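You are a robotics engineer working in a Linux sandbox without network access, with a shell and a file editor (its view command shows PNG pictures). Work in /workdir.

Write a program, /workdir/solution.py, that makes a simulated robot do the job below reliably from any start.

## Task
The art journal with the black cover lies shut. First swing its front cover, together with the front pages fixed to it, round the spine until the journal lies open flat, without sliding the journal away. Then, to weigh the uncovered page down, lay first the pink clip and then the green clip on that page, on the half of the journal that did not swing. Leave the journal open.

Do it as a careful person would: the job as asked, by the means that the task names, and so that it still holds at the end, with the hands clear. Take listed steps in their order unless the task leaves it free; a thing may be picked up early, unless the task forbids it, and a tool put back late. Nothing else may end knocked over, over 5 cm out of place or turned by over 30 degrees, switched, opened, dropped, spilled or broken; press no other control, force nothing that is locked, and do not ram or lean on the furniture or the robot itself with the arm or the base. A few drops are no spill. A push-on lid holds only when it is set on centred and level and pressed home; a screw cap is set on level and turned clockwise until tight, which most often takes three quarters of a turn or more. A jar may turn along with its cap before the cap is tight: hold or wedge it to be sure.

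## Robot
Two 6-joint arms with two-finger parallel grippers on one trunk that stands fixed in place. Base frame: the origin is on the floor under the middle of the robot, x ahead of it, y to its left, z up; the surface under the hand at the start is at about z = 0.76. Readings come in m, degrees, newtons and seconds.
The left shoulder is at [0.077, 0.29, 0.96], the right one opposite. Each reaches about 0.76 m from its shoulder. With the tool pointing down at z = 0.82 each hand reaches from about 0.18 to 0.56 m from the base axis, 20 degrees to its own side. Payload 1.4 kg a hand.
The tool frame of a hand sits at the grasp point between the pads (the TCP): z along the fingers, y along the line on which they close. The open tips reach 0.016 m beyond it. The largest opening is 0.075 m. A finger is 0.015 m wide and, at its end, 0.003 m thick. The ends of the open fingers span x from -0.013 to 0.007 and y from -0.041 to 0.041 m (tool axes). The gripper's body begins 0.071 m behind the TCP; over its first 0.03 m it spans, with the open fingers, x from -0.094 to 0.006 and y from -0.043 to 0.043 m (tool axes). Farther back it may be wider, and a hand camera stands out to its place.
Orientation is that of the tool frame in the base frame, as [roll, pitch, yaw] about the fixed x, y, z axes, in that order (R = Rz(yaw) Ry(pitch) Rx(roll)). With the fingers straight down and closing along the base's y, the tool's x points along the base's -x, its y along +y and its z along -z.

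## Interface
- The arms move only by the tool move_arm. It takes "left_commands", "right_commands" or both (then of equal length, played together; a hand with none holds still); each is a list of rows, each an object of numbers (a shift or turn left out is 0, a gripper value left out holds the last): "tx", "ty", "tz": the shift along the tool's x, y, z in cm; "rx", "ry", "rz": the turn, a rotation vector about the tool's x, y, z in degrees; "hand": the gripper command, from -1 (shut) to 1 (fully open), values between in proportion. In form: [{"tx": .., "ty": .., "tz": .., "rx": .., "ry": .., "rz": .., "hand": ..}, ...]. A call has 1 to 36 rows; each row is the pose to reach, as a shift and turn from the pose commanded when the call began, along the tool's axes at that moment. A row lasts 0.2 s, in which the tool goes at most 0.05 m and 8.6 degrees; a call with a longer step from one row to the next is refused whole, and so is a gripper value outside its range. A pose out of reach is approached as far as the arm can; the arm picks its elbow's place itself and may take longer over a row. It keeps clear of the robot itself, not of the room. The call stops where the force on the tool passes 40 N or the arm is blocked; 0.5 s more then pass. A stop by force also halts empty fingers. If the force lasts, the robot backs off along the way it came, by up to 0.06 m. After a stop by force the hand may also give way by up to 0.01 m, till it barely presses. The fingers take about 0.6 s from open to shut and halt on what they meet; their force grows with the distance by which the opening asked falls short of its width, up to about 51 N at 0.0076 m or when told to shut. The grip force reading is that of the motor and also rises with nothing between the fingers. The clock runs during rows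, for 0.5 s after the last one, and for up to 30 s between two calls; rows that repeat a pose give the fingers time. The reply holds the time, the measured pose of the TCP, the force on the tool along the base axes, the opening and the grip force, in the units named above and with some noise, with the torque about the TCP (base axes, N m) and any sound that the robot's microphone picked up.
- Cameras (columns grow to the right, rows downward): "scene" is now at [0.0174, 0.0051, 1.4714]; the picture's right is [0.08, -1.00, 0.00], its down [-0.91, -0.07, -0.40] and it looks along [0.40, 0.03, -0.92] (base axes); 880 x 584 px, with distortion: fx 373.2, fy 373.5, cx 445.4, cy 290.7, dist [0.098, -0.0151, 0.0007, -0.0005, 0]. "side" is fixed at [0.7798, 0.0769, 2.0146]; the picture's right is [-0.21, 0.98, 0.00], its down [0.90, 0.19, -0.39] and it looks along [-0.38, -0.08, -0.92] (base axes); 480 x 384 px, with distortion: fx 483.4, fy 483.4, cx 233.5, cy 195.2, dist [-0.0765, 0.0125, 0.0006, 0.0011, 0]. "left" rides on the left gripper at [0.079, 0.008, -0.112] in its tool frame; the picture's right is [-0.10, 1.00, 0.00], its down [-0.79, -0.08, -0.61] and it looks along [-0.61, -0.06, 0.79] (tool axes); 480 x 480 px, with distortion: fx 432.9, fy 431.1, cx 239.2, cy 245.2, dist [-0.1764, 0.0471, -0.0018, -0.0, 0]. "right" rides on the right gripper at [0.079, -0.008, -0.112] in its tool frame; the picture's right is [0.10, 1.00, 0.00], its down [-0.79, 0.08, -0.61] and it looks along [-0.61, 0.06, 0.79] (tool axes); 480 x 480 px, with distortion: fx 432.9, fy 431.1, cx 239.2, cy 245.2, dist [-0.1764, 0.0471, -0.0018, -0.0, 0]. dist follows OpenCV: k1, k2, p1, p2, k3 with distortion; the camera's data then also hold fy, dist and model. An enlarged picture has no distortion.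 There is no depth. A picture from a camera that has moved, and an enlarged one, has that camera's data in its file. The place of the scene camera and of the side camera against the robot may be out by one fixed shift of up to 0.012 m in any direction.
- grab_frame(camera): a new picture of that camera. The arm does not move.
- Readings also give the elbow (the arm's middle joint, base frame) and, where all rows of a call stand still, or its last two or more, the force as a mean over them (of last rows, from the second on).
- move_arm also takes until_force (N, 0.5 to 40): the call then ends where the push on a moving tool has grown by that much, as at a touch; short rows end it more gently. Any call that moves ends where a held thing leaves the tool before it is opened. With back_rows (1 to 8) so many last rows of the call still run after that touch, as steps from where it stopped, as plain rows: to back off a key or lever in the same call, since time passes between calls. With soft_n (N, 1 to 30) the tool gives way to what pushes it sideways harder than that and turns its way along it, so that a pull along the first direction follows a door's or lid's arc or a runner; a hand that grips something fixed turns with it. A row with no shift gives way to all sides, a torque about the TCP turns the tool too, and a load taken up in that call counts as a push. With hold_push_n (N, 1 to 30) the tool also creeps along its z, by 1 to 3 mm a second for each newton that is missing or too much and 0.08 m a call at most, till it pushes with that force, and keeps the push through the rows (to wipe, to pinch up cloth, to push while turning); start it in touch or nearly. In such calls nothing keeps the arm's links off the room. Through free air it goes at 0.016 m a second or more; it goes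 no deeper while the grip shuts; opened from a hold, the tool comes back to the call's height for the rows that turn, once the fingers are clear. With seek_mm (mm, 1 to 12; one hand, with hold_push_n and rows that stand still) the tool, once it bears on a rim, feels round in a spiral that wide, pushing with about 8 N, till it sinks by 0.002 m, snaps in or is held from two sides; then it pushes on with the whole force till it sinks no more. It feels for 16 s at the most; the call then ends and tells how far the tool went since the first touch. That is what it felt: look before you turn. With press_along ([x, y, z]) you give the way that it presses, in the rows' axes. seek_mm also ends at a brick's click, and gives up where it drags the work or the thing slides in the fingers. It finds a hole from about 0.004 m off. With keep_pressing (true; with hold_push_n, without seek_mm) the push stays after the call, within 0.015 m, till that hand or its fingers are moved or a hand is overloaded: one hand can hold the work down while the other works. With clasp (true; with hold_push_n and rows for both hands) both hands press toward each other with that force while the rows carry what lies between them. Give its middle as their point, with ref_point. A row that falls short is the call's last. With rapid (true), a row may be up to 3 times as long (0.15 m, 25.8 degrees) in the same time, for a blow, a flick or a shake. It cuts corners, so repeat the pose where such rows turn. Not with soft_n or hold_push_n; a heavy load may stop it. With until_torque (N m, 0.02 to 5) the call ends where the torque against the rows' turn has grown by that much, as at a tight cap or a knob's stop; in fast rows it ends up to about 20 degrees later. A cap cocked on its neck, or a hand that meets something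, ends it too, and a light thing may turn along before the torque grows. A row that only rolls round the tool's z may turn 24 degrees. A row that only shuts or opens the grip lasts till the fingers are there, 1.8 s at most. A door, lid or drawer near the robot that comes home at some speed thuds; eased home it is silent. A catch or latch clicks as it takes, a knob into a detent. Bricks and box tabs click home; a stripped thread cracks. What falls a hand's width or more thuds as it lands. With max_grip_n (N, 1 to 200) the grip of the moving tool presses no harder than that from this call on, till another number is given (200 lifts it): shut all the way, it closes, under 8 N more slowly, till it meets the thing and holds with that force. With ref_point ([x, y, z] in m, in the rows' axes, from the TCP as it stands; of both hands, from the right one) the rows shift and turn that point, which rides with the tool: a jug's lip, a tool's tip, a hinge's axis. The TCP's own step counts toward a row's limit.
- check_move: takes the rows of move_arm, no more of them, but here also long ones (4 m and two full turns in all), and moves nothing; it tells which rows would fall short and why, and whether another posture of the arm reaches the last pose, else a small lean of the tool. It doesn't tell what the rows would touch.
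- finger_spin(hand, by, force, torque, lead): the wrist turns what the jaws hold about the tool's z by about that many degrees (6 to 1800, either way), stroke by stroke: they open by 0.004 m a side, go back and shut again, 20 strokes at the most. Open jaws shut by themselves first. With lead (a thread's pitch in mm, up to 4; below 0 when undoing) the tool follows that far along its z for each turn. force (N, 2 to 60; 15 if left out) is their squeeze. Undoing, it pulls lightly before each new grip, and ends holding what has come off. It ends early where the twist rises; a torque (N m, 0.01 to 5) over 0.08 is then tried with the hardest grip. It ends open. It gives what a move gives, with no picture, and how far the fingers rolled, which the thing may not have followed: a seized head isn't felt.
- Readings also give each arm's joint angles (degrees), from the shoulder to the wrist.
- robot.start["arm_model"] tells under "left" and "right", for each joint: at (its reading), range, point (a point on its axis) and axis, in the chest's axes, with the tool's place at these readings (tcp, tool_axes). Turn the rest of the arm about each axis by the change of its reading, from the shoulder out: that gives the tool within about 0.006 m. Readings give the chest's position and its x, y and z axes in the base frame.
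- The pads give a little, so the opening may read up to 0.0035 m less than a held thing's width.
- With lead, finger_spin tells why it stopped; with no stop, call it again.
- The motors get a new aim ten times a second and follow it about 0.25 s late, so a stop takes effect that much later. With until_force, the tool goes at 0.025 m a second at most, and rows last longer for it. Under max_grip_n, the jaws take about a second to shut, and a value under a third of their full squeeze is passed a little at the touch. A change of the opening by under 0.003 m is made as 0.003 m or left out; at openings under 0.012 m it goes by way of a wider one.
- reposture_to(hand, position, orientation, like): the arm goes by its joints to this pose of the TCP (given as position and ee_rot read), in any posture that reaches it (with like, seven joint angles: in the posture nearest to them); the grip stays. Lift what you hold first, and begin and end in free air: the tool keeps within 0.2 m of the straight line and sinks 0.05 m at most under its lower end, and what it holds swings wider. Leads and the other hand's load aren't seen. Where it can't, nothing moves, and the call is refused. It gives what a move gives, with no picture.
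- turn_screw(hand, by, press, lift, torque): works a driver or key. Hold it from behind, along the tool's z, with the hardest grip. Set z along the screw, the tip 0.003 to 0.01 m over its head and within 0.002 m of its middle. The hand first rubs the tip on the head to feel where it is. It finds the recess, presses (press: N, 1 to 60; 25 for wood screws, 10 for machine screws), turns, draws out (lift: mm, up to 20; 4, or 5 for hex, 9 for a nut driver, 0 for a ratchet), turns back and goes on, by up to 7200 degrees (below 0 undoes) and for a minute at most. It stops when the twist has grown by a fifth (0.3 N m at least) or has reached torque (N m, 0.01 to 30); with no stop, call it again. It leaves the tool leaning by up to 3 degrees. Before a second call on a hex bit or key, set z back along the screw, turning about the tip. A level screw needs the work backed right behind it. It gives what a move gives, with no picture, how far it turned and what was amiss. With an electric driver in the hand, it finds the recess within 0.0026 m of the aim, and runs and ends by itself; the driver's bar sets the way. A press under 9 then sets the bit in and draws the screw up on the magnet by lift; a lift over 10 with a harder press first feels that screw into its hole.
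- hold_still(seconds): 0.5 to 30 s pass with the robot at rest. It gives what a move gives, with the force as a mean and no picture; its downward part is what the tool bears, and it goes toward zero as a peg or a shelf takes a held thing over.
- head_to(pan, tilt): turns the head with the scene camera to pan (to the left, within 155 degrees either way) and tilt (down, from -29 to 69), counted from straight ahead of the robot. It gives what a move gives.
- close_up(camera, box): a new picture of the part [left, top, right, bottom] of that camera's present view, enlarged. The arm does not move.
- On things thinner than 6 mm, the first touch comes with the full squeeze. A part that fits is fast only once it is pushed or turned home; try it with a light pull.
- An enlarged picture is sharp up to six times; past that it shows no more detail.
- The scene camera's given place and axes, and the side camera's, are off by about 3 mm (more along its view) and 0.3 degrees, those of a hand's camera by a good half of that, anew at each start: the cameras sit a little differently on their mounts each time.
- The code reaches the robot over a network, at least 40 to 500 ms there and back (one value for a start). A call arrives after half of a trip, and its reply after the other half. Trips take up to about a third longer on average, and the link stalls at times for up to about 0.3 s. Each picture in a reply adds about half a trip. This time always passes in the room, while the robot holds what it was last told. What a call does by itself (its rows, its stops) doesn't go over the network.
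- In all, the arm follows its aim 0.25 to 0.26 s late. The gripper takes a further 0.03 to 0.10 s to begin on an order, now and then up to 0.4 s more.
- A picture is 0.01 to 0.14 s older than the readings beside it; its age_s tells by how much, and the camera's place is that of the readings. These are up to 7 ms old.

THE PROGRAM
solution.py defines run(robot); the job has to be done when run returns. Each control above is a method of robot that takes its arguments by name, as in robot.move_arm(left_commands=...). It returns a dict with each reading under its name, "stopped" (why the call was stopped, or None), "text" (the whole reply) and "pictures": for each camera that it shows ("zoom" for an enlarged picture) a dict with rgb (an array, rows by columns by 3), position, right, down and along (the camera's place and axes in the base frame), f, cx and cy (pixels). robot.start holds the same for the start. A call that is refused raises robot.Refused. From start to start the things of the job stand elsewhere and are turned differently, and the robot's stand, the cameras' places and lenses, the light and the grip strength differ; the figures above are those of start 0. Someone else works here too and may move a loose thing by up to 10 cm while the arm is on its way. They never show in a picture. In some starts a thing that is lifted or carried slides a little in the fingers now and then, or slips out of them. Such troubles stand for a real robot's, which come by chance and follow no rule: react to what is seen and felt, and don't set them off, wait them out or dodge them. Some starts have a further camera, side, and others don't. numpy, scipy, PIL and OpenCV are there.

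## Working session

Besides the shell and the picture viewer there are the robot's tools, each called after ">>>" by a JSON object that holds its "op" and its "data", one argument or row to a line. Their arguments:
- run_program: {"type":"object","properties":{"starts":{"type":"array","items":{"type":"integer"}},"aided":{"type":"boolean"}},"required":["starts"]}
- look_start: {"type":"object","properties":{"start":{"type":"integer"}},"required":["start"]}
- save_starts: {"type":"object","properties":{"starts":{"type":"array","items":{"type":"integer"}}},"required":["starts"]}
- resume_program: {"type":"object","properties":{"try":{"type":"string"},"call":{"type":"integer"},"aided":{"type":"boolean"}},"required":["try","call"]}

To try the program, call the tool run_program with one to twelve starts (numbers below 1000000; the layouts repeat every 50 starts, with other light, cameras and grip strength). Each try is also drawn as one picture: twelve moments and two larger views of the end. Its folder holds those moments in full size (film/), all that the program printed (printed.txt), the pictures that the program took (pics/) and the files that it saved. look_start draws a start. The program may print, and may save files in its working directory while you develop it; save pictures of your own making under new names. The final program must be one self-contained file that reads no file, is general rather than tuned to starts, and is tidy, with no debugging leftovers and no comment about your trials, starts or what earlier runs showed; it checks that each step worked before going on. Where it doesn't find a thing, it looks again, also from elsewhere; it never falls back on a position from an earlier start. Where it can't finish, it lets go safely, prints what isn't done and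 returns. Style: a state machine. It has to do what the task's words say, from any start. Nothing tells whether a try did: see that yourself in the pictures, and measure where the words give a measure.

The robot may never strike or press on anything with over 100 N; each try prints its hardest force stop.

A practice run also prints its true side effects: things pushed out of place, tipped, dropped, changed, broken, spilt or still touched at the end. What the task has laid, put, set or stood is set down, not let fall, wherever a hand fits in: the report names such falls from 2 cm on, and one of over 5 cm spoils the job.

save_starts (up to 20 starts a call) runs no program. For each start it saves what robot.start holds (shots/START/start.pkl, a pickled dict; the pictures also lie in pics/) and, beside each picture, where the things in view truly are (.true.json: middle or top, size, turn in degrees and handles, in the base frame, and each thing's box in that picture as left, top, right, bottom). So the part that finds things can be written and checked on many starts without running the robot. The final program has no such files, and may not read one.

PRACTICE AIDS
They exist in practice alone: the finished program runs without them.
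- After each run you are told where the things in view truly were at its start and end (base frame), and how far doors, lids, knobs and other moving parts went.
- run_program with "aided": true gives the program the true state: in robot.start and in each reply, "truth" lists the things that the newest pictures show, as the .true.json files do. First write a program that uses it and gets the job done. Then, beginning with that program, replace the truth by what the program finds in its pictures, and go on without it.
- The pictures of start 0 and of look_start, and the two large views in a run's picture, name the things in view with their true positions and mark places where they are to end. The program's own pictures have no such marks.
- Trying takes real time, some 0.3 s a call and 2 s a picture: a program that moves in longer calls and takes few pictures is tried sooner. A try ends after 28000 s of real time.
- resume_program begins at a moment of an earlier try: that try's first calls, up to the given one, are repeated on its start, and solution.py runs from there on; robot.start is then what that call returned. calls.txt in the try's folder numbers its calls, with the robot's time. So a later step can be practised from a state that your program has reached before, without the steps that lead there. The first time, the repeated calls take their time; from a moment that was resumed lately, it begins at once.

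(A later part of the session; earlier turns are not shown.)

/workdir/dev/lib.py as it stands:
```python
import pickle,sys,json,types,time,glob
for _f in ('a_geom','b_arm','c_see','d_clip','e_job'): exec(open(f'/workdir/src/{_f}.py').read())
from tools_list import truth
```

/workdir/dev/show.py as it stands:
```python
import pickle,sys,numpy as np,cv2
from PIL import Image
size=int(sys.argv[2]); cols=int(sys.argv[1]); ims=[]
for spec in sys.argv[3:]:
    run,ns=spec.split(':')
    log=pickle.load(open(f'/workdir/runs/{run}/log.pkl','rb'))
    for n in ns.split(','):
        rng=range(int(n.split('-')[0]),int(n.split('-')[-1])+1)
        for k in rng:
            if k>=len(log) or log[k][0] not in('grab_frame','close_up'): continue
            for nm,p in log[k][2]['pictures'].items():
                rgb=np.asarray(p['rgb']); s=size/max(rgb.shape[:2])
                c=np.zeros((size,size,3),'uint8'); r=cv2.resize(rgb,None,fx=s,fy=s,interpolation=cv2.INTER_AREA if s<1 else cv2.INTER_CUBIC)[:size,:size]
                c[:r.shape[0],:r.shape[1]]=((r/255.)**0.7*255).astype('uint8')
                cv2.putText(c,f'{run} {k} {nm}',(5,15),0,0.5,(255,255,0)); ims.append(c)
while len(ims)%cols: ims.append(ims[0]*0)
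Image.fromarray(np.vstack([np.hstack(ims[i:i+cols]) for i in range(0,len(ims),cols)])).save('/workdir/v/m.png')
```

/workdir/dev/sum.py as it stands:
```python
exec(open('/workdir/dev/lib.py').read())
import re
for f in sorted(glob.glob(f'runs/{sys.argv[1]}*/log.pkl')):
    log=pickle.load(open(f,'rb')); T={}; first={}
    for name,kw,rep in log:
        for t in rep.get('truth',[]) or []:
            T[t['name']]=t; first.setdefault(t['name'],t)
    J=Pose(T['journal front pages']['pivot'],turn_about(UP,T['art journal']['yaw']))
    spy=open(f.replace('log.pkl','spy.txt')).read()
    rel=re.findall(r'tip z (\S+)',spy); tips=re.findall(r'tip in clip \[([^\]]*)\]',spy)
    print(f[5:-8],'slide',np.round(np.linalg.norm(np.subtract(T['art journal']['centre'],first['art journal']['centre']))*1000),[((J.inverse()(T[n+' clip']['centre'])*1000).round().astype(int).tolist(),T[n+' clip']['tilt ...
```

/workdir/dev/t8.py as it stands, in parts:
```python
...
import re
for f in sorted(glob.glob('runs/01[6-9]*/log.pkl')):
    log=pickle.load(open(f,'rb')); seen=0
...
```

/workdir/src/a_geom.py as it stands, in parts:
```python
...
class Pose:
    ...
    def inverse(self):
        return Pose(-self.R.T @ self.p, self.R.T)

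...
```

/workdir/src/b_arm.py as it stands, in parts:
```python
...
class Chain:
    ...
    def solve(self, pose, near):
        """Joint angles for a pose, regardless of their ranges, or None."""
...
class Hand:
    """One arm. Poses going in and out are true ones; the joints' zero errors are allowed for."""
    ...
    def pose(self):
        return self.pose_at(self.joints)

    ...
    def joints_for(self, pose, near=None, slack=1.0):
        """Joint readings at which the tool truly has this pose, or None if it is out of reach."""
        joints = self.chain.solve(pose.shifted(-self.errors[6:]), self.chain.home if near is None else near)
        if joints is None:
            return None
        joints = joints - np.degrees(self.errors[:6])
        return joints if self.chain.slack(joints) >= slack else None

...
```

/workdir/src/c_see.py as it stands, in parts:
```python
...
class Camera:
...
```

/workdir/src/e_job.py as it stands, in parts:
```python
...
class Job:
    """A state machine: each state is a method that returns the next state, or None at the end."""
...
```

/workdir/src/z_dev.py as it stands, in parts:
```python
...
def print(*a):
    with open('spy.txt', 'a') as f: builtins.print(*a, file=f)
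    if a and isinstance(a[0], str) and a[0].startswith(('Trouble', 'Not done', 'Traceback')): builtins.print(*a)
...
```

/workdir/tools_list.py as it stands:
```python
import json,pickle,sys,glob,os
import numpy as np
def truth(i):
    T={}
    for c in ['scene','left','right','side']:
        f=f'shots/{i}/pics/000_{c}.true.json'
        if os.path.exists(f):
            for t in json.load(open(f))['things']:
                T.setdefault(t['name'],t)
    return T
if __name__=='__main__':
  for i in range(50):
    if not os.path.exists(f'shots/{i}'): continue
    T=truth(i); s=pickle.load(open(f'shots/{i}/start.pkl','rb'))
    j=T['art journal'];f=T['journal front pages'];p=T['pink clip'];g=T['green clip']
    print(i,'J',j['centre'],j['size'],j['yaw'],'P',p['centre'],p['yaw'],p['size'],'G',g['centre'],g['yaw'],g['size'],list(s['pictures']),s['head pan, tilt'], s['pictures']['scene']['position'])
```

>>> {"op": "run_program", "data": {
  "starts": [186,286,281,283,305,311],
  "aided": true
}}

```text
start 186: the program ran to its end; ended at 228 s after 140 calls; force stops 0; side effects: none; picture: runs/029_start186/film.png
truly, at the start (base frame, m): journal front pages middle [0.606, 0.002, 0.777], turned to -0.0 degrees (shut 0.0, open 183.0); pink clip middle [0.342, -0.135, 0.768], turned 159.0 degrees; art journal middle [0.609, 0.003, 0.767], turned -46.0 degrees; green clip middle [0.411, 0.015, 0.768], turned -123.0 degrees; pink clip jaw middle [0.339, -0.134, 0.778], turned to -0.0 degrees (shut 0.0, open 34.0); green clip jaw middle [0.409, 0.012, 0.778], turned to -0.0 degrees (shut 0.0, open 34.0); pen cap middle [0.471, -0.28, 0.769], turned -175.0 degrees; written journal page middle [0.606, 0.003, 0.773], turned to -0.0 degrees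 (shut 0.0, open 181.0); blank journal page middle [0.606, 0.003, 0.773], turned to -0.0 degrees (shut 0.0, open 181.0); kraft art board middle [0.302, -0.45, 0.761], turned -42.0 degrees; paint towel middle [0.51, -0.409, 0.774], its own corners [[0.541, -0.301, 0.766], [0.53, -0.304, 0.772], [0.519, -0.296, 0.776], [0.544, -0.306, 0.783]], 27% lying open
truly, at the end (base frame, m): journal front pages middle [0.606, 0.002, 0.777], turned to -0.0 degrees (shut 0.0, open 183.0); pink clip middle [0.342, -0.135, 0.768], turned 159.0 degrees; art journal middle [0.609, 0.003, 0.767], turned -46.0 degrees; green clip middle [0.474, 0.047, 0.768], turned -131.0 degrees; kraft art board middle [0.302, -0.45, 0.761], turned -42.0 degrees; paint towel middle [0.51, -0.409, 0.774], its own corners [[0.541, -0.301, 0.766], [0.53, -0.304, 0.772], [0.519, -0.296, 0.776], [0.544, -0.306, 0.783]], 27% lying open; pen cap middle [0.471, -0.28, 0.769], turned -175.0 degrees; wooden stamp middle [0.202, -0.583, 0.773], turned -138.0 degrees; ballpoint pen middle [0.539, -0.272, 0.768], turned -175.0 degrees; wooden stamp middle [0.255, -0.636, 0.773], turned -131.0 degrees; pink clip jaw middle [0.339, -0.134, 0.778], turned to -0.0 degrees (shut 0.0, open 34.0); heat tool middle [0.442, -0.654, 0.784], turned 163.0 degrees; blue clip jaw middle [0.349, -0.766, 0.778], turned to -0.0 degrees (shut 0.0, open 34.0); cling stamp middle [0.695, -0.418, 0.769], turned -135.0 degrees; blue clip middle [0.347, -0.764, 0.768], turned -51.0 degrees; stamp case lid middle [0.714, -0.502, 0.784], turned to -0.0 degrees (shut 0.0, open 175.0)
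truly, parts that move: journal front pages turns from 0 (shut) to 183 (open) degrees: -0 at the start, -0 to -0 on the way, -0 at the end; pink clip jaw turns from 0 (shut) to 34 (open) degrees: -0 at the start, -0 to -0 on the way, -0 at the end; green clip jaw turns from 0 (shut) to 34 (open) degrees: -0 at the start, -0 to -0 on the way, -0 at the end; written journal page turns from 0 (shut) to 181 (open) degrees: -0 at the start, -0 to -0 on the way, -0 at the end; blank journal page turns from 0 (shut) to 181 (open) degrees: -0 at the start, -0 to -0 on the way, -0 at the end; blue clip jaw turns from 0 (shut) to 34 (open) degrees: -0 at the start, -0 to -0 on the way, -0 at the end; stamp case lid turns from 0 (shut) to 175 (open) degrees: -0 at the start, -0 to -0 on the way, -0 at the end
Trouble in pick: the green clip is not where it was
Trouble in pick: the fingers do not get down beside the green clip
Trouble in pick: the fingers do not get down beside the green clip
Trouble in pick: the fingers do not get down beside the green clip
Trouble in pick: the fingers do not get down beside the green clip
Trouble in pick: the fingers do not get down beside the green clip
Trouble in pick: the green clip is not where it was
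Trouble in pick: the fingers do not get down beside the green clip
Not done: the journal is not open; the pink clip is not laid; the green clip is not laid.

start 286: the program ran to its end; ended at 170 s after 120 calls; force stops 0; side effects: none; picture: runs/029_start286/film.png
truly, at the start (base frame, m): journal front pages middle [0.606, 0.002, 0.777], turned to -0.0 degrees (shut 0.0, open 183.0); pink clip middle [0.342, -0.135, 0.768], turned 159.0 degrees; art journal middle [0.609, 0.003, 0.767], turned -46.0 degrees; green clip middle [0.411, 0.015, 0.768], turned -123.0 degrees; pink clip jaw middle [0.339, -0.134, 0.778], turned to -0.0 degrees (shut 0.0, open 34.0); green clip jaw middle [0.409, 0.012, 0.778], turned to -0.0 degrees (shut 0.0, open 34.0); pen cap middle [0.471, -0.28, 0.769], turned -175.0 degrees; ballpoint pen middle [0.539, -0.272, 0.768], turned -175.0 degrees; kraft art board middle [0.302, -0.45, 0.761], turned -42.0 degrees; paint towel middle [0.51, -0.409, 0.774], its own corners [[0.541, -0.301, 0.766], [0.53, -0.304, 0.772], [0.519, -0.296, 0.776], [0.544, -0.306, 0.783]], 27% lying open; written journal page middle [0.606, 0.003, 0.773], turned to -0.0 degrees (shut 0.0, open 181.0); blank journal page middle [0.606, 0.003, 0.773], turned to -0.0 degrees (shut 0.0, open 181.0)
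truly, at the end (base frame, m): journal front pages middle [0.51, 0.097, 0.766], turned to 180.6 degrees (shut 0.0, open 183.0); pink clip middle [0.589, -0.057, 0.782], turned -157.0 degrees; art journal middle [0.61, 0.005, 0.767], turned -44.0 degrees; green clip middle [0.548, -0.008, 0.781], turned -150.0 degrees; kraft art board middle [0.302, -0.45, 0.761], turned -42.0 degrees; pen cap middle [0.471, -0.28, 0.769], turned -175.0 degrees; paint towel middle [0.51, -0.409, 0.774], its own corners [[0.541, -0.301, 0.766], [0.53, -0.304, 0.772], [0.519, -0.296, 0.776], [0.544, -0.306, 0.783]], 27% lying open; wooden stamp middle [0.202, -0.583, 0.773], turned -138.0 degrees; wooden stamp middle [0.255, -0.636, 0.773], turned -131.0 degrees; ballpoint pen middle [0.539, -0.272, 0.768], turned -175.0 degrees; heat tool switch middle [0.467, -0.662, 0.812], slid to 0.0 (shut 0.0, open 0.012); heat tool middle [0.442, -0.654, 0.784], turned 163.0 degrees; wooden stamp middle [0.188, -0.668, 0.773], turned -129.0 degrees; wooden stamp middle [0.241, -0.721, 0.773], turned -143.0 degrees; blue clip jaw middle [0.349, -0.766, 0.778], turned to -0.0 degrees (shut 0.0, open 34.0); blue clip middle [0.347, -0.764, 0.768], turned -51.0 degrees
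truly, parts that move: journal front pages turns from 0 (shut) to 183 (open) degrees: -0 at the start, -0 to 180.7 on the way, 180.6 at the end; pink clip jaw turns from 0 (shut) to 34 (open) degrees: -0 at the start, -0 to 0.6 on the way, -0 at the end; green clip jaw turns from 0 (shut) to 34 (open) degrees: -0 at the start, -0 to -0 on the way, -0 at the end; written journal page turns from 0 (shut) to 181 (open) degrees: -0 at the start, -0 to -0 on the way, -0 at the end; blank journal page turns from 0 (shut) to 181 (open) degrees: -0 at the start, -0 to -0 on the way, -0 at the end; heat tool switch slides from 0 (shut) to 12 (open) mm: 0 at the start, 0 to 0 on the way, 0 at the end; blue clip jaw turns from 0 (shut) to 34 (open) degrees: -0 at the start, -0 to -0 on the way, -0 at the end; stamp case lid turns from 0 (shut) to 175 (open) degrees: -0 at the start, -0 to -0 on the way, -0 at the end

start 281: the program ran to its end; ended at 158 s after 90 calls; force stops 0; side effects: none; picture: runs/029_start281/film.png
truly, at the start (base frame, m): journal front pages middle [0.532, 0.009, 0.777], turned to -0.0 degrees (shut 0.0, open 183.0); pink clip middle [0.319, -0.078, 0.768], turned 72.0 degrees; art journal middle [0.533, 0.007, 0.767], turned -135.0 degrees; green clip middle [0.428, -0.192, 0.768], turned -154.0 degrees; pink clip jaw middle [0.32, -0.076, 0.778], turned to -0.0 degrees (shut 0.0, open 34.0); green clip jaw middle [0.425, -0.193, 0.778], turned to -0.0 degrees (shut 0.0, open 34.0); pen cap middle [0.436, -0.315, 0.769], turned -175.0 degrees; written journal page middle [0.533, 0.01, 0.773], turned to -0.0 degrees (shut 0.0, open 181.0); blank journal page middle [0.533, 0.01, 0.773], turned to -0.0 degrees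 (shut 0.0, open 181.0); ballpoint pen middle [0.504, -0.308, 0.768], turned -175.0 degrees
truly, at the end (base frame, m): journal front pages middle [0.632, 0.11, 0.767], turned to 182.1 degrees (shut 0.0, open 183.0); pink clip middle [0.555, -0.021, 0.782], turned 30.0 degrees; art journal middle [0.538, 0.012, 0.767], turned -135.0 degrees; green clip middle [0.495, 0.034, 0.781], turned -140.0 degrees; kraft art board middle [0.267, -0.486, 0.761], turned -42.0 degrees; pen cap middle [0.436, -0.315, 0.769], turned -175.0 degrees; paint towel middle [0.474, -0.445, 0.774], its own corners [[0.505, -0.337, 0.766], [0.495, -0.339, 0.772], [0.484, -0.331, 0.776], [0.509, -0.342, 0.783]], 27% lying open; ballpoint pen middle [0.504, -0.308, 0.768], turned -175.0 degrees; wooden stamp middle [0.219, -0.672, 0.773], turned -131.0 degrees; heat tool switch middle [0.432, -0.697, 0.812], slid to 0.0 (shut 0.0, open 0.012); heat tool middle [0.406, -0.689, 0.784], turned 163.0 degrees; cling stamp middle [0.66, -0.454, 0.769], turned -135.0 degrees; blue clip jaw middle [0.313, -0.801, 0.778], turned to -0.0 degrees (shut 0.0, open 34.0)
truly, parts that move: journal front pages turns from 0 (shut) to 183 (open) degrees: -0 at the start, -0 to 182.1 on the way, 182.1 at the end; pink clip jaw turns from 0 (shut) to 34 (open) degrees: -0 at the start, -0 to 0.4 on the way, -0 at the end; green clip jaw turns from 0 (shut) to 34 (open) degrees: -0 at the start, -0 to -0 on the way, -0 at the end; written journal page turns from 0 (shut) to 181 (open) degrees: -0 at the start, -0 to -0 on the way, -0 at the end; blank journal page turns from 0 (shut) to 181 (open) degrees: -0 at the start, -0 to -0 on the way, -0 at the end; stamp case lid turns from 0 (shut) to 175 (open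) degrees: -0 at the start, -0 to -0 on the way, -0 at the end; blue clip jaw turns from 0 (shut) to 34 (open) degrees: -0 at the start, -0 to -0 on the way, -0 at the end; heat tool switch slides from 0 (shut) to 12 (open) mm: 0 at the start, 0 to 0 on the way, 0 at the end

start 283: the program ran to its end; ended at 134 s after 91 calls; force stops 0; side effects: none; picture: runs/029_start283/film.png
truly, at the start (base frame, m): journal front pages middle [0.532, 0.009, 0.777], turned to -0.0 degrees (shut 0.0, open 183.0); pink clip middle [0.388, -0.225, 0.768], turned 163.0 degrees; art journal middle [0.533, 0.007, 0.767], turned -135.0 degrees; green clip middle [0.361, -0.03, 0.768], turned 27.0 degrees; green clip jaw middle [0.364, -0.029, 0.778], turned to -0.0 degrees (shut 0.0, open 34.0); pink clip jaw middle [0.385, -0.225, 0.778], turned to -0.0 degrees (shut 0.0, open 34.0); pen cap middle [0.436, -0.315, 0.769], turned -175.0 degrees; ballpoint pen middle [0.504, -0.308, 0.768], turned -175.0 degrees; written journal page middle [0.533, 0.01, 0.773], turned to -0.0 degrees (shut 0.0, open 181.0); blank journal page middle [0.533, 0.01, 0.773], turned to -0.0 degrees (shut 0.0, open 181.0); paint towel middle [0.474, -0.445, 0.774], its own corners [[0.505, -0.337, 0.766], [0.495, -0.339, 0.772], [0.484, -0.331, 0.776], [0.509, -0.342, 0.783]], 27% lying open; kraft art board middle [0.267, -0.486, 0.761], turned -42.0 degrees
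truly, at the end (base frame, m): journal front pages middle [0.628, 0.105, 0.767], turned to 182.1 degrees (shut 0.0, open 183.0); pink clip middle [0.556, -0.029, 0.782], turned -151.0 degrees; art journal middle [0.534, 0.007, 0.767], turned -135.0 degrees; green clip middle [0.496, 0.026, 0.781], turned 39.0 degrees; kraft art board middle [0.267, -0.486, 0.761], turned -42.0 degrees; pen cap middle [0.436, -0.315, 0.769], turned -175.0 degrees; paint towel middle [0.474, -0.445, 0.774], its own corners [[0.505, -0.337, 0.766], [0.495, -0.339, 0.772], [0.484, -0.331, 0.776], [0.509, -0.342, 0.783]], 27% lying open; ballpoint pen middle [0.504, -0.308, 0.768], turned -175.0 degrees; wooden stamp middle [0.166, -0.619, 0.773], turned -138.0 degrees; wooden stamp middle [0.219, -0.672, 0.773], turned -131.0 degrees; heat tool switch middle [0.432, -0.697, 0.812], slid to 0.0 (shut 0.0, open 0.012); heat tool middle [0.406, -0.689, 0.784], turned 163.0 degrees; wooden stamp middle [0.152, -0.704, 0.773], turned -129.0 degrees; wooden stamp middle [0.205, -0.757, 0.773], turned -143.0 degrees; cling stamp middle [0.66, -0.454, 0.769], turned -135.0 degrees; blue clip jaw middle [0.313, -0.801, 0.778], turned to -0.0 degrees (shut 0.0, open 34.0)
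truly, parts that move: journal front pages turns from 0 (shut) to 183 (open) degrees: -0 at the start, -0 to 182.1 on the way, 182.1 at the end; green clip jaw turns from 0 (shut) to 34 (open) degrees: -0 at the start, -0 to -0 on the way, -0 at the end; pink clip jaw turns from 0 (shut) to 34 (open) degrees: -0 at the start, -0 to 0.1 on the way, -0 at the end; written journal page turns from 0 (shut) to 181 (open) degrees: -0 at the start, -0 to -0 on the way, -0 at the end; blank journal page turns from 0 (shut) to 181 (open) degrees: -0 at the start, -0 to -0 on the way, -0 at the end; heat tool switch slides from 0 (shut) to 12 (open) mm: 0 at the start, 0 to 0 on the way, 0 at the end; stamp case lid turns from 0 (shut) to 175 (open) degrees: -0 at the start, -0 to -0 on the way, -0 at the end; blue clip jaw turns from 0 (shut) to 34 (open) degrees: -0 at the start, -0 to -0 on the way, -0 at the end

start 305: the program ran to its end; ended at 164 s after 91 calls; force stops 0; side effects: none; picture: runs/029_start305/film.png
truly, at the start (base frame, m): journal front pages middle [0.496, 0.044, 0.777], turned to -0.0 degrees (shut 0.0, open 183.0); pink clip middle [0.407, -0.148, 0.768], turned 144.0 degrees; art journal middle [0.498, 0.042, 0.767], turned -135.0 degrees; green clip middle [0.351, -0.151, 0.768], turned -42.0 degrees; green clip jaw middle [0.353, -0.153, 0.778], turned to -0.0 degrees (shut 0.0, open 34.0); pink clip jaw middle [0.405, -0.146, 0.778], turned to -0.0 degrees (shut 0.0, open 34.0); pen cap middle [0.401, -0.28, 0.769], turned -175.0 degrees; ballpoint pen middle [0.469, -0.272, 0.768], turned -175.0 degrees; written journal page middle [0.497, 0.045, 0.773], turned to -0.0 degrees (shut 0.0, open 181.0); blank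 journal page middle [0.497, 0.045, 0.773], turned to -0.0 degrees (shut 0.0, open 181.0); paint towel middle [0.439, -0.409, 0.774], its own corners [[0.47, -0.301, 0.766], [0.459, -0.304, 0.772], [0.449, -0.296, 0.776], [0.474, -0.307, 0.783]], 27% lying open; kraft art board middle [0.231, -0.45, 0.761], turned -42.0 degrees
truly, at the end (base frame, m): journal front pages middle [0.593, 0.14, 0.767], turned to 182.1 degrees (shut 0.0, open 183.0); pink clip middle [0.516, 0.003, 0.782], turned -146.0 degrees; art journal middle [0.499, 0.041, 0.767], turned -135.0 degrees; green clip middle [0.461, 0.06, 0.781], turned 41.0 degrees; kraft art board middle [0.231, -0.45, 0.761], turned -42.0 degrees; paint towel middle [0.439, -0.409, 0.774], its own corners [[0.47, -0.301, 0.766], [0.459, -0.304, 0.772], [0.449, -0.296, 0.776], [0.474, -0.307, 0.783]], 27% lying open; pen cap middle [0.401, -0.28, 0.769], turned -175.0 degrees; ballpoint pen middle [0.469, -0.272, 0.768], turned -175.0 degrees; wooden stamp middle [0.131, -0.583, 0.773], turned -138.0 degrees; heat tool switch middle [0.396, -0.662, 0.812], slid to 0.0 (shut 0.0, open 0.012); heat tool middle [0.371, -0.654, 0.784], turned 163.0 degrees; wooden stamp middle [0.184, -0.636, 0.773], turned -131.0 degrees; cling stamp middle [0.624, -0.418, 0.769], turned -135.0 degrees; stamp case lid middle [0.643, -0.502, 0.784], turned to -0.0 degrees (shut 0.0, open 175.0); stamp case middle [0.644, -0.502, 0.773], turned -136.0 degrees; heart stamp set middle [0.664, -0.473, 0.789], turned -133.0 degrees
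truly, parts that move: journal front pages turns from 0 (shut) to 183 (open) degrees: -0 at the start, -0 to 182.1 on the way, 182.1 at the end; green clip jaw turns from 0 (shut) to 34 (open) degrees: -0 at the start, -0 to 0.2 on the way, -0 at the end; pink clip jaw turns from 0 (shut) to 34 (open) degrees: -0 at the start, -0 to -0 on the way, -0 at the end; written journal page turns from 0 (shut) to 181 (open) degrees: -0 at the start, -0 to -0 on the way, -0 at the end; blank journal page turns from 0 (shut) to 181 (open) degrees: -0 at the start, -0 to -0 on the way, -0 at the end; stamp case lid turns from 0 (shut) to 175 (open) degrees: -0 at the start, -0 to -0 on the way, -0 at the end; heat tool switch slides from 0 (shut) to 12 (open) mm: 0 at the start, 0 to 0 on the way, 0 at the end

start 311: the program ran to its end; ended at 131 s after 90 calls; force stops 0; side effects: none; picture: runs/029_start311/film.png
truly, at the start (base frame, m): journal front pages middle [0.496, -0.027, 0.777], turned to -0.0 degrees (shut 0.0, open 183.0); pink clip middle [0.32, -0.057, 0.768], turned -96.0 degrees; art journal middle [0.498, -0.029, 0.767], turned -135.0 degrees; green clip middle [0.371, -0.224, 0.768], turned -175.0 degrees; pink clip jaw middle [0.32, -0.06, 0.778], turned to -0.0 degrees (shut 0.0, open 34.0); green clip jaw middle [0.368, -0.224, 0.778], turned to -0.0 degrees (shut 0.0, open 34.0); written journal page middle [0.497, -0.026, 0.773], turned to -0.0 degrees (shut 0.0, open 181.0); blank journal page middle [0.497, -0.026, 0.773], turned to -0.0 degrees (shut 0.0, open 181.0); pen cap middle [0.401, -0.35, 0.769], turned -175.0 degrees; ballpoint pen middle [0.469, -0.343, 0.768], turned -175.0 degrees; paint towel middle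 [0.439, -0.48, 0.774], its own corners [[0.47, -0.372, 0.766], [0.459, -0.375, 0.772], [0.449, -0.367, 0.776], [0.474, -0.377, 0.783]], 27% lying open
truly, at the end (base frame, m): journal front pages middle [0.592, 0.07, 0.767], turned to 182.1 degrees (shut 0.0, open 183.0); pink clip middle [0.514, -0.064, 0.782], turned -154.0 degrees; art journal middle [0.498, -0.029, 0.767], turned -135.0 degrees; green clip middle [0.457, -0.011, 0.781], turned -144.0 degrees; pen cap middle [0.401, -0.35, 0.769], turned -175.0 degrees; kraft art board middle [0.231, -0.521, 0.761], turned -42.0 degrees; paint towel middle [0.439, -0.48, 0.774], its own corners [[0.47, -0.372, 0.766], [0.459, -0.375, 0.772], [0.449, -0.367, 0.776], [0.474, -0.377, 0.783]], 27% lying open; ballpoint pen middle [0.469, -0.343, 0.768], turned -175.0 degrees; wooden stamp middle [0.131, -0.654, 0.773], turned -138.0 degrees; heat tool switch middle [0.396, -0.732, 0.812], slid to 0.0 (shut 0.0, open 0.012); wooden stamp middle [0.184, -0.707, 0.773], turned -131.0 degrees; heat tool middle [0.371, -0.725, 0.784], turned 163.0 degrees; cling stamp middle [0.624, -0.489, 0.769], turned -135.0 degrees; stamp case lid middle [0.643, -0.573, 0.784], turned to -0.0 degrees (shut 0.0, open 175.0); wooden stamp middle [0.117, -0.739, 0.773], turned -129.0 degrees; heart stamp set middle [0.664, -0.543, 0.789], turned -133.0 degrees
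truly, parts that move: journal front pages turns from 0 (shut) to 183 (open) degrees: -0 at the start, -0 to 182.1 on the way, 182.1 at the end; pink clip jaw turns from 0 (shut) to 34 (open) degrees: -0 at the start, -0 to -0 on the way, -0 at the end; green clip jaw turns from 0 (shut) to 34 (open) degrees: -0 at the start, -0 to 0.2 on the way, -0 at the end; written journal page turns from 0 (shut) to 181 (open) degrees: -0 at the start, -0 to -0 on the way, -0 at the end; blank journal page turns from 0 (shut) to 181 (open) degrees: -0 at the start, -0 to -0 on the way, -0 at the end; stamp case lid turns from 0 (shut) to 175 (open) degrees: -0 at the start, -0 to -0 on the way, -0 at the end; heat tool switch slides from 0 (shut) to 12 (open) mm: 0 at the start, 0 to 0 on the way, 0 at the end
```

```bash
cd /workdir; python dev/sum.py 029; head -60 runs/029_start186/spy.txt | cut -c1-160; for s in 286 281 283 305 311; do grep sway runs/029_start$s/spy.txt | awk '{printf "%s ",$3}'; echo; done; python dev/replay.py 029_start186 34 7
```

```text
029_start186 slide 0.0 [([-17, -285, -4], 0), ([-56, -64, -4], 0)] rel [] tips [] hook [] Trouble 8
029_start281 slide 7.0 [([79, 38, 8], 1), ([83, -43, 7], 1)] rel ['6.6', '8.9'] tips ['-0.7 0. 4.8', '-2.5 -0.8 5.2'] hook ['144.2 -12.7  -7.4'] Trouble 0
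029_start283 slide 1.0 [([78, 43, 8], 1), ([82, -38, 7], 1)] rel ['7.6', '5.9'] tips ['0.8 -0.5 3.8', '-0.6 0.4 4.2'] hook ['145.5 -12.1  -7.3'] Trouble 0
029_start286 slide 2.0 [([97, -57, 10], 2), ([33, -50, 9], 2)] rel ['-6.5', '6.0', '3.9'] tips ['0.3 1. 4.6', '0.6 -0.8 3.3', '-1.2 0.2 4.'] hook ['150.9  -7.5  -5.3'] Trouble 0
029_start305 slide 1.0 [([83, 42, 8], 1), ([82, -37, 7], 1)] rel ['5.3', '3.9'] tips ['4.4 3.9 3.2', '-5.4 -1.5 2.8'] hook ['145.4 -12.8  -7.4'] Trouble 0
029_start311 slide 0.0 [([82, 40, 8], 1), ([85, -38, 7], 1)] rel ['4.7', '5.6'] tips ['1. 1.9 3.6', '1.9 -2.3 4.2'] hook ['144.7 -13.3  -8. '] Trouble 0
[0 t0] survey
  # 1 journal (-0.0, [0.559, 0.051, 0.772])
  # 4 pink ([0.342, -0.135, 0.768], 159.0, 0)
  # 4 green ([0.411, 0.015, 0.768], -123.0, 0)
[6 t7] calibrate
  sway 9 0.1
  sway 12 0.0
  sway 16 11.2
  sway 17 29.7
  sway 18 0.1
  sway 21 27.0
  sway 22 23.7
  sway 23 0.0
  sway 26 5.9
  sway 27 7.1
  sway 28 0.1
  cal [-1.  -0.1 -0.6  2.2 -1.   0.3] [-0.6 -3.8  1.2]
  cal [-1.9  0.6  0.8  5.  -1.2  0.2] [ 1.6  4.  -1.4]
[31 t42] plan_opening
  way None green
[31 t42] plan_move
  move green 15 [ 125.8 -202.9  -17.6]
[31 t42] pick
  sway 34 0.0
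  # 36 green ([0.474, 0.047, 0.768], -131.0, 0)
  sway 37 0.1
Trouble in pick: the green clip is not where it was
[37 t51] put_down
[37 t51] back_off
[39 t56] survey
[42 t60] plan_opening
  way None green
[42 t60] plan_move
  move green 15 [ 125.8 -202.9  -17.6]
[42 t60] pick
  sway 45 0.1
  sway 48 0.1
Trouble in pick: the fingers do not get down beside the green clip
[52 t77] put_down
[52 t77] back_off
[54 t80] survey
[57 t85] plan_opening
  way None green
[57 t85] plan_move
  move green 23 [ 125.8 -202.9  -17.6]
[57 t85] pick
  sway 60 0.1
  sway 63 0.1
Trouble in pick: the fingers do not get down beside the green clip
[67 t102] put_down
[67 t102] back_off
[69 t105] survey
[72 t110] plan_opening
  way None green
[72 t110] plan_move
  move green 15 [ 125.8 -202.9  -17.6]
[72 t110] pick
  sway 75 0.1
  sway 78 0.1
Trouble in pick: the fingers do not get down beside the green clip
0.1 0.1 11.1 16.8 12.6 0.1 17.5 17.7 10.2 0.0 0.2 0.1 0.0 0.0 0.0 0.0 0.0 0.1 0.1 0.1 0.0 0.1 0.0 
0.0 0.1 0.0 0.0 0.1 0.1 0.1 0.0 0.1 0.0 0.1 0.1 0.1 
0.0 0.0 0.0 0.0 0.2 0.3 0.5 0.0 0.0 0.0 0.0 0.1 0.5 
0.1 0.1 0.0 0.0 0.1 0.1 0.1 0.0 0.0 0.1 0.1 0.1 0.1 
0.3 0.0 0.1 0.0 0.1 0.0 0.0 0.0 0.7 0.6 0.0 0.5 0.0 
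9 ok [20 10 14 10  6  5  5] tab [660.4 -69.  779.1] guess [655.3 -63.3 785.4] rot [ 1.1 -1.1 -1. ]
12 ok [20 18 14  4  5  3  5] tab [659.8 -67.1 785.2] guess [655.2 -65.5 786.6] rot [ 0.3 -1.1 -0.6]
18 ok [20 20 14 10  4  5  0] tab [685.6 -30.1 822.7] guess [683.2 -32.  824.4] rot [-4.   1.6  0.2]
23 NO [2 1 1 6 0 0 2] tab [709.9 -42.8 889.3] guess [709.9 -42.8 889.3] rot [0. 0. 0.]
23 NO [6 3 1 5 0 0 1] tab [709.9 -42.8 889.3] guess [709.9 -42.8 889.3] rot [0. 0. 0.]
23 NO [0 2 0 4 4 1 3] tab [710.8 -30.7 889.3] guess [710.8 -30.7 889.3] rot [0. 0. 0.]
23 NO [0 4 0 5 3 3 1] tab [710.8 -30.7 889.3] guess [710.8 -30.7 889.3] rot [0. 0. 0.]
28 ok [20 18 14 10  6  5  5] tab [674.4 -45.5 795.2] guess [671.2 -52.2 800.5] rot [-3.7 -1.5  3.4]
31 ok [20 20 14 10  6  5  5] tab [652.3 -61.  780.8] guess [655.5 -61.  777.1] rot [-1.3 -0.8  2.3]
```

```bash
cd /workdir; python dev/show.py 4 330 029_start186:15-18,20-23 029_start286:15-19; cat > /tmp/q.py <<'E'
exec(open('/workdir/dev/lib.py').read())
for run,rng in (('029_start186',list(range(14,29))+list(range(48,53))),('029_start286',range(14,27))):
  log=pickle.load(open(f'runs/{run}/log.pkl','rb'))
  class R: start=log[0][2]
  H=Hand(R,'right')
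  for k in rng:
    n,kw,r=log[k]
    if n=='move_arm':
        side='right' if 'right_commands' in kw else 'left'
        print(k,side,len(kw[side+'_commands']),r['time'],np.round(r[side+'_position'],4),r[side+'_ee_rot'],r[side+'_wrist_force'],r[side+'_moment'],r[side+'_joint angles'], r['stopped'])
    elif n=='grab_frame':
        p=r['pictures'][kw['camera']]
        c=Camera(p); T=c.pose@H.mount.inverse()
        print(k,'grab',p['age_s'],T.p.round(4),Rotation.from_matrix(T.R).as_euler('xyz',degrees=True).round(1),H.chain.solve(T,H.chain.home).round(1))
E
python /tmp/q.py
```

```text
14 right 15 24.9 [ 0.5383 -0.0638  0.9589] [-178.7, 24.0, -134.7] [-8.6, -2.8, -2.3] [0.2, -0.43, 0.0] [25.7, 58.8, 0.0, 21.5, 76.5, 83.4, -18.0] None
15 grab 0.034 [ 0.5436 -0.0615  0.9659] [-178.    25.8 -134.3] [ 25.6  58.3  21.3  75.3  83.3 -18.1]
16 grab 0.03 [ 0.5515 -0.057   0.9586] [-177.6   27.  -134. ] [ 25.7  58.9  22.3  72.5  83.3 -18.1]
17 grab 0.052 [ 0.551  -0.0573  0.9569] [-177.7   26.7 -134.1] [ 25.7  58.9  22.6  72.5  83.3 -18.1]
18 grab 0.031 [ 0.5448 -0.0602  0.9428] [-178.7   24.1 -134.5] [ 25.7  59.3  24.7  72.8  83.3 -18.1]
19 right 6 29.6 [0.4994 0.007  0.9305] [178.8, 27.9, -175.9] [6.7, 5.6, 3.1] [-0.04, 0.11, 0.05] [36.9, 49.3, 0.0, 47.0, 59.1, 103.6, 29.5] None
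20 grab 0.036 [0.4989 0.0072 0.9265] [ 178.7   27.8 -175.9] [ 36.9  49.1  48.2  58.1 103.6  29.5]
21 grab 0.049 [0.5    0.0079 0.9288] [ 178.5   28.1 -176. ] [ 36.9  49.1  47.8  58.2 103.6  29.5]
22 grab 0.031 [0.499  0.0072 0.9265] [ 178.7   27.8 -175.9] [ 36.9  49.2  48.1  58.2 103.5  29.5]
23 grab 0.029 [0.4989 0.0072 0.9265] [ 178.7   27.8 -175.9] [ 36.9  49.1  48.1  58.2 103.5  29.5]
24 right 12 35.4 [ 0.587  -0.1248  0.9221] [-175.8, 32.8, -103.5] [-12.7, -1.3, -2.4] [-0.06, -0.07, -0.12] [14.1, 59.8, 0.0, 29.8, 69.9, 63.6, -56.2] None
25 grab 0.036 [ 0.5875 -0.1245  0.9214] [-176.2   32.7 -103.6] [ 14.1  61.2  27.1  71.4  63.5 -56.4]
26 grab 0.025 [ 0.5861 -0.1251  0.9217] [-176.6   32.4 -103.7] [ 14.1  61.7  26.   72.5  63.5 -56.5]
27 grab 0.047 [ 0.5874 -0.1248  0.924 ] [-176.1   32.7 -103.5] [ 14.1  61.8  25.4  72.6  63.5 -56.5]
28 grab 0.039 [ 0.5874 -0.1248  0.924 ] [-176.1   32.7 -103.5] [ 14.1  61.8  25.4  72.6  63.5 -56.5]
48 grab 0.045 [0.4841 0.0571 0.8198] [-176.1   23.4 -127.2] [ 40.7  59.6  52.4  44.3  89.  -11.1]
49 right 2 73.5 [0.479  0.0704 0.8104] [-176.4, 22.8, -124.8] [-7.9, -7.7, 1.1] [0.05, -0.09, -0.03] [42.0, 62.7, 0.0, 48.6, 45.8, 88.5, -12.2] None
50 right 4 75.2 [0.4843 0.0768 0.7939] [-176.7, 23.9, -124.9] [-9.4, -7.9, 1.2] [-0.03, 0.02, 0.09] [41.9, 65.2, 0.0, 47.5, 43.3, 87.9, -12.1] None
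51 right 1 76.2 [0.48   0.0726 0.7885] [-176.9, 22.7, -124.9] [3.8, 3.4, -1.2] [0.05, 0.0, -0.04] [41.9, 65.2, 0.0, 48.6, 43.4, 88.1, -12.1] None
52 right 1 77.3 [0.479  0.0722 0.7917] [-176.9, 23.1, -125.2] [10.0, 9.2, -0.9] [-0.03, 0.07, 0.05] [42.0, 64.0, 0.0, 50.2, 42.6, 88.1, -11.8] None
14 right 15 22.3 [ 0.5267 -0.0796  0.9538] [-179.8, 20.8, -135.0] [-12.0, -5.1, -3.8] [0.0, -0.08, -0.04] [24.6, 54.8, 0.0, 29.9, 75.6, 83.1, -19.1] None
15 grab 0.024 [ 0.5249 -0.0792  0.9508] [ 179.9   20.  -135.1] [ 24.8  55.8  28.6  76.8  83.2 -19. ]
16 grab 0.029 [ 0.5235 -0.0797  0.9498] [ 179.7   19.7 -135.1] [ 24.8  55.5  29.3  76.7  83.1 -19. ]
17 grab 0.023 [ 0.5235 -0.0797  0.9499] [ 179.7   19.7 -135.1] [ 24.8  55.5  29.4  76.6  83.1 -19. ]
18 grab 0.018 [ 0.5248 -0.0792  0.9514] [ 179.9   20.1 -135.1] [ 24.8  55.5  29.   76.6  83.1 -19. ]
19 grab 0.045 [ 0.5248 -0.0792  0.9514] [ 179.9   20.1 -135.1] [ 24.8  55.5  29.   76.5  83.1 -19. ]
20 right 6 25.6 [ 0.4822 -0.0123  0.9427] [-179.8, 24.9, -174.7] [8.3, 6.6, 2.5] [0.02, 0.08, 0.07] [36.0, 45.4, 0.0, 50.3, 62.6, 102.6, 28.4] None
21 grab 0.045 [ 0.4821 -0.012   0.9432] [-179.9   25.  -174.8] [ 36.1  45.3  50.3  62.6 102.6  28.5]
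22 grab 0.039 [ 0.482  -0.0121  0.943 ] [-179.9   25.  -174.8] [ 36.1  45.3  50.3  62.6 102.6  28.5]
23 grab 0.033 [ 0.482  -0.0121  0.9432] [-179.9   25.  -174.8] [ 36.1  45.3  50.3  62.6 102.6  28.5]
24 grab 0.028 [ 0.481  -0.0129  0.9411] [-179.6   24.6 -174.7] [ 36.1  45.4  50.6  62.7 102.6  28.4]
25 grab 0.032 [ 0.481  -0.0129  0.9411] [-179.6   24.6 -174.7] [ 36.1  45.4  50.6  62.7 102.6  28.4]
26 right 15 30.8 [ 0.2956 -0.4096  0.9994] [-179.8, 4.9, 155.3] [3.8, -1.2, 1.1] [-0.1, -0.04, -0.08] [-24.8, 2.6, 0.0, 96.9, 75.7, 90.2, -0.1] None
```

View /workdir/v/m.png

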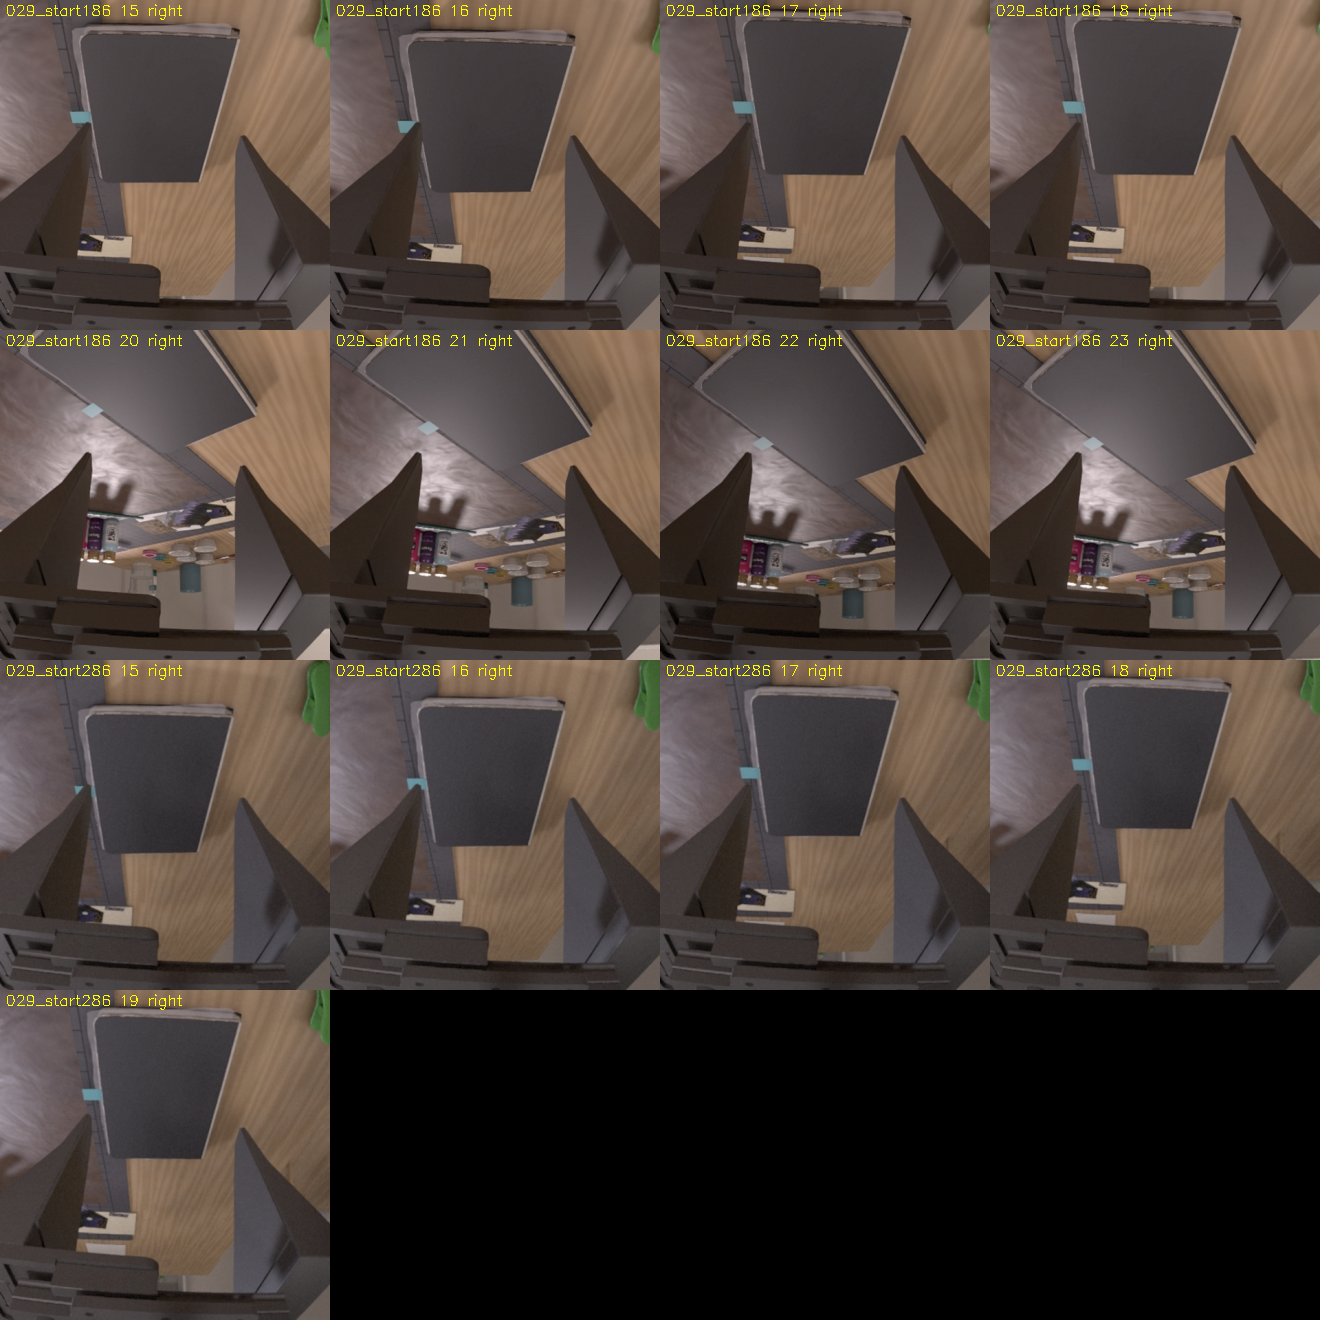

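```bash
cd /workdir; cat > /tmp/q.py <<'E'
exec(open('/workdir/dev/lib.py').read())
import re,collections
seen={}
for f in sorted(glob.glob('runs/01[6-9]*/log.pkl')+glob.glob('runs/02[679]*/log.pkl')):
    log=pickle.load(open(f,'rb')); spy=open(f.replace('log.pkl','spy.txt')).read()
    st=[(int(a),b) for a,b in re.findall(r'\[(\d+) t\d+\] (\w+)',spy)]
    T={t['name']:t for t in log[0][2]['truth']}
    if 'art journal' not in T: continue
    key=tuple(np.round(T['art journal']['centre'][:2],2))
    d=seen.setdefault(key,collections.defaultdict(list))
    for k,(n,kw,r) in enumerate(log):
        if n=='move_arm':
            s='right' if 'right_commands' in kw else 'left'
            name=[b for a,b in st if a<k][-1]
            d[name+s[0].upper()].append(r[s+'_joint angles'][3])
for key,d in sorted(seen.items()): print(key,{k:round(min(v)) for k,v in d.items() if min(v)<62})
E
python /tmp/q.py
cat > /tmp/q2.py <<'E'
exec(open('/workdir/dev/lib.py').read())
log=pickle.load(open('/workdir/runs/029_start186/log.pkl','rb'))
class End(Exception): pass
class Fake:
    Refused=KeyError
    def __init__(s): s.start=log[0][2]; s.n=0
    def __getattr__(s,name):
        def call(**kw):
            s.n+=1
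            if s.n>70 or log[s.n][0]!=name: raise End
            return log[s.n][2]
        return call
F=Fake(); pl=Hand.play
def play(self,path,*a,**k):
    pl(self,path,*a,**k)
    if F.n>42: print(F.n,'aim',self.aim.round(1),'got',self.joints.round(1),'pos',(self.pose.p*1000).round(1))
Hand.play=play
se=Hand.settle
def settle(self,pose,w):
    print('goal',self.joints_for(pose,self.joints).round(1),(pose.p*1000).round(1)); se(self,pose,w)
Hand.settle=settle
try: Job(F).run()
except End: pass
E
python /tmp/q2.py
```

```text
(np.float64(0.46), np.float64(0.01)) {'carryR': 62}
(np.float64(0.5), np.float64(-0.03)) {'calibrateL': 57, 'carryR': 44}
(np.float64(0.5), np.float64(0.04)) {'calibrateR': 52, 'carryR': 26}
(np.float64(0.51), np.float64(0.03)) {'calibrateR': 51, 'carryR': 30}
(np.float64(0.53), np.float64(-0.06)) {'calibrateL': 52, 'carryR': 41}
(np.float64(0.53), np.float64(0.01)) {'calibrateL': 55, 'calibrateR': 49, 'carryR': 26}
(np.float64(0.54), np.float64(-0.04)) {'calibrateL': 37, 'carryR': 28}
(np.float64(0.54), np.float64(0.04)) {'calibrateR': 39, 'carryR': 36}
(np.float64(0.56), np.float64(-0.0)) {'calibrateL': 37, 'calibrateR': 42, 'carryR': 30}
(np.float64(0.57), np.float64(-0.03)) {'calibrateL': 26, 'calibrateR': 40, 'carryR': 24}
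(np.float64(0.57), np.float64(0.04)) {'calibrateL': 55, 'calibrateR': 34, 'pickR': 54, 'carryR': 29}
(np.float64(0.6), np.float64(0.01)) {'calibrateL': 32, 'calibrateR': 42, 'carryR': 29}
(np.float64(0.61), np.float64(0.0)) {'calibrateL': 26, 'calibrateR': 22, 'pickR': 38, 'carryR': 32, 'hookR': 32, 'liftR': 30, 'lower_coverR': 61, 'back_offR': 29}
Trouble in pick: the green clip is not where it was
43 aim [41.2 56.3 44.1 58.4 88.9 -8.8] got [40.4 58.8 42.4 53.6 89.3 -9.4] pos [481.9  36.8 856.8]
46 aim [ 41.4  53.7  58.9  46.3  88.3 -10.7] got [ 40.8  59.3  52.9  44.1  89.2 -11. ] pos [473.6  33.4 805.2]
49 aim [ 42.6  56.6  57.6  46.7  87.3 -11.7] got [ 41.9  62.7  48.5  45.8  88.4 -12.2] pos [469.9  46.3 795.7]
50 aim [ 42.6  59.3  56.5  44.2  86.9 -11.5] got [ 41.9  65.2  47.6  43.1  87.9 -12. ] pos [475.2  52.4 778.7]
goal [ 41.9  61.3  54.5  43.2  88.  -12. ] [457.4  37.5 781. ]
51 aim [ 42.6  58.5  57.3  44.2  87.  -11.5] got [ 41.9  65.1  48.8  43.3  88.  -12.2] pos [470.7  48.2 773.9]
52 aim [ 42.6  57.7  58.1  44.1  87.  -11.4] got [ 41.9  63.9  50.4  42.4  88.  -11.8] pos [469.7  47.9 776.9]
Trouble in pick: the fingers do not get down beside the green clip
53 aim [ 41.6  56.2  54.3  46.3  87.9 -12.1] got [ 41.   61.3  48.7  43.9  88.6 -12.7] pos [485.   45.6 808.8]
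54 aim [ 41.   60.4  38.9  54.4  88.6 -12.7] got [ 40.2  66.5  29.2  53.8  89.3 -13.3] pos [513.5  56.6 853.6]
55 aim [-24.    1.9  95.7  71.   91.1  -1. ] got [-23.2   1.8 103.6  60.9  89.    0.9] pos [ 309.1 -403.9  965.4]
58 aim [ 40.3  42.8  70.6  37.7  86.8 -10.6] got [ 39.8  46.   68.5  32.9  87.6 -10.9] pos [474.9  29.6 852.2]
61 aim [ 40.5  43.1  79.7  28.3  86.1 -12.1] got [ 40.   47.6  75.4  24.6  87.2 -12.6] pos [468.8  27.2 810.5]
64 aim [ 41.6  46.6  77.8  28.7  85.4 -11.4] got [ 40.9  51.5  72.7  25.4  86.4 -12. ] pos [463.3  35.9 789.7]
65 aim [ 41.9  49.8  76.   27.4  85.3 -11.1] got [ 41.1  54.7  70.2  24.6  86.  -12. ] pos [467.3  43.  774.9]
goal [ 41.2  51.8  74.   25.4  86.3 -11.7] [455.   33.3 781.1]
66 aim [ 42.   49.   76.8  27.9  85.5 -10.8] got [ 41.2  54.7  70.5  25.6  86.4 -11.6] pos [462.7  40.  772.9]
67 aim [ 42.   48.2  77.6  27.8  85.5 -10.9] got [ 41.1  54.   71.7  25.   86.4 -11.9] pos [461.9  37.4 773.7]
Trouble in pick: the fingers do not get down beside the green clip
68 aim [ 40.6  45.3  76.6  28.8  86.2 -12.4] got [ 40.   50.5  71.7  25.5  86.8 -12.8] pos [476.4  33.4 804.1]
69 aim [ 40.   47.   66.2  34.4  86.8 -12.8] got [ 39.5  51.1  62.2  30.4  87.8 -13.2] pos [502.9  45.1 844.8]
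70 aim [-24.    1.9  95.7  71.   91.1  -1. ] got [-22.5   1.3 103.4  61.4  88.9   1.4] pos [ 310.  -399.4  968.6]
```

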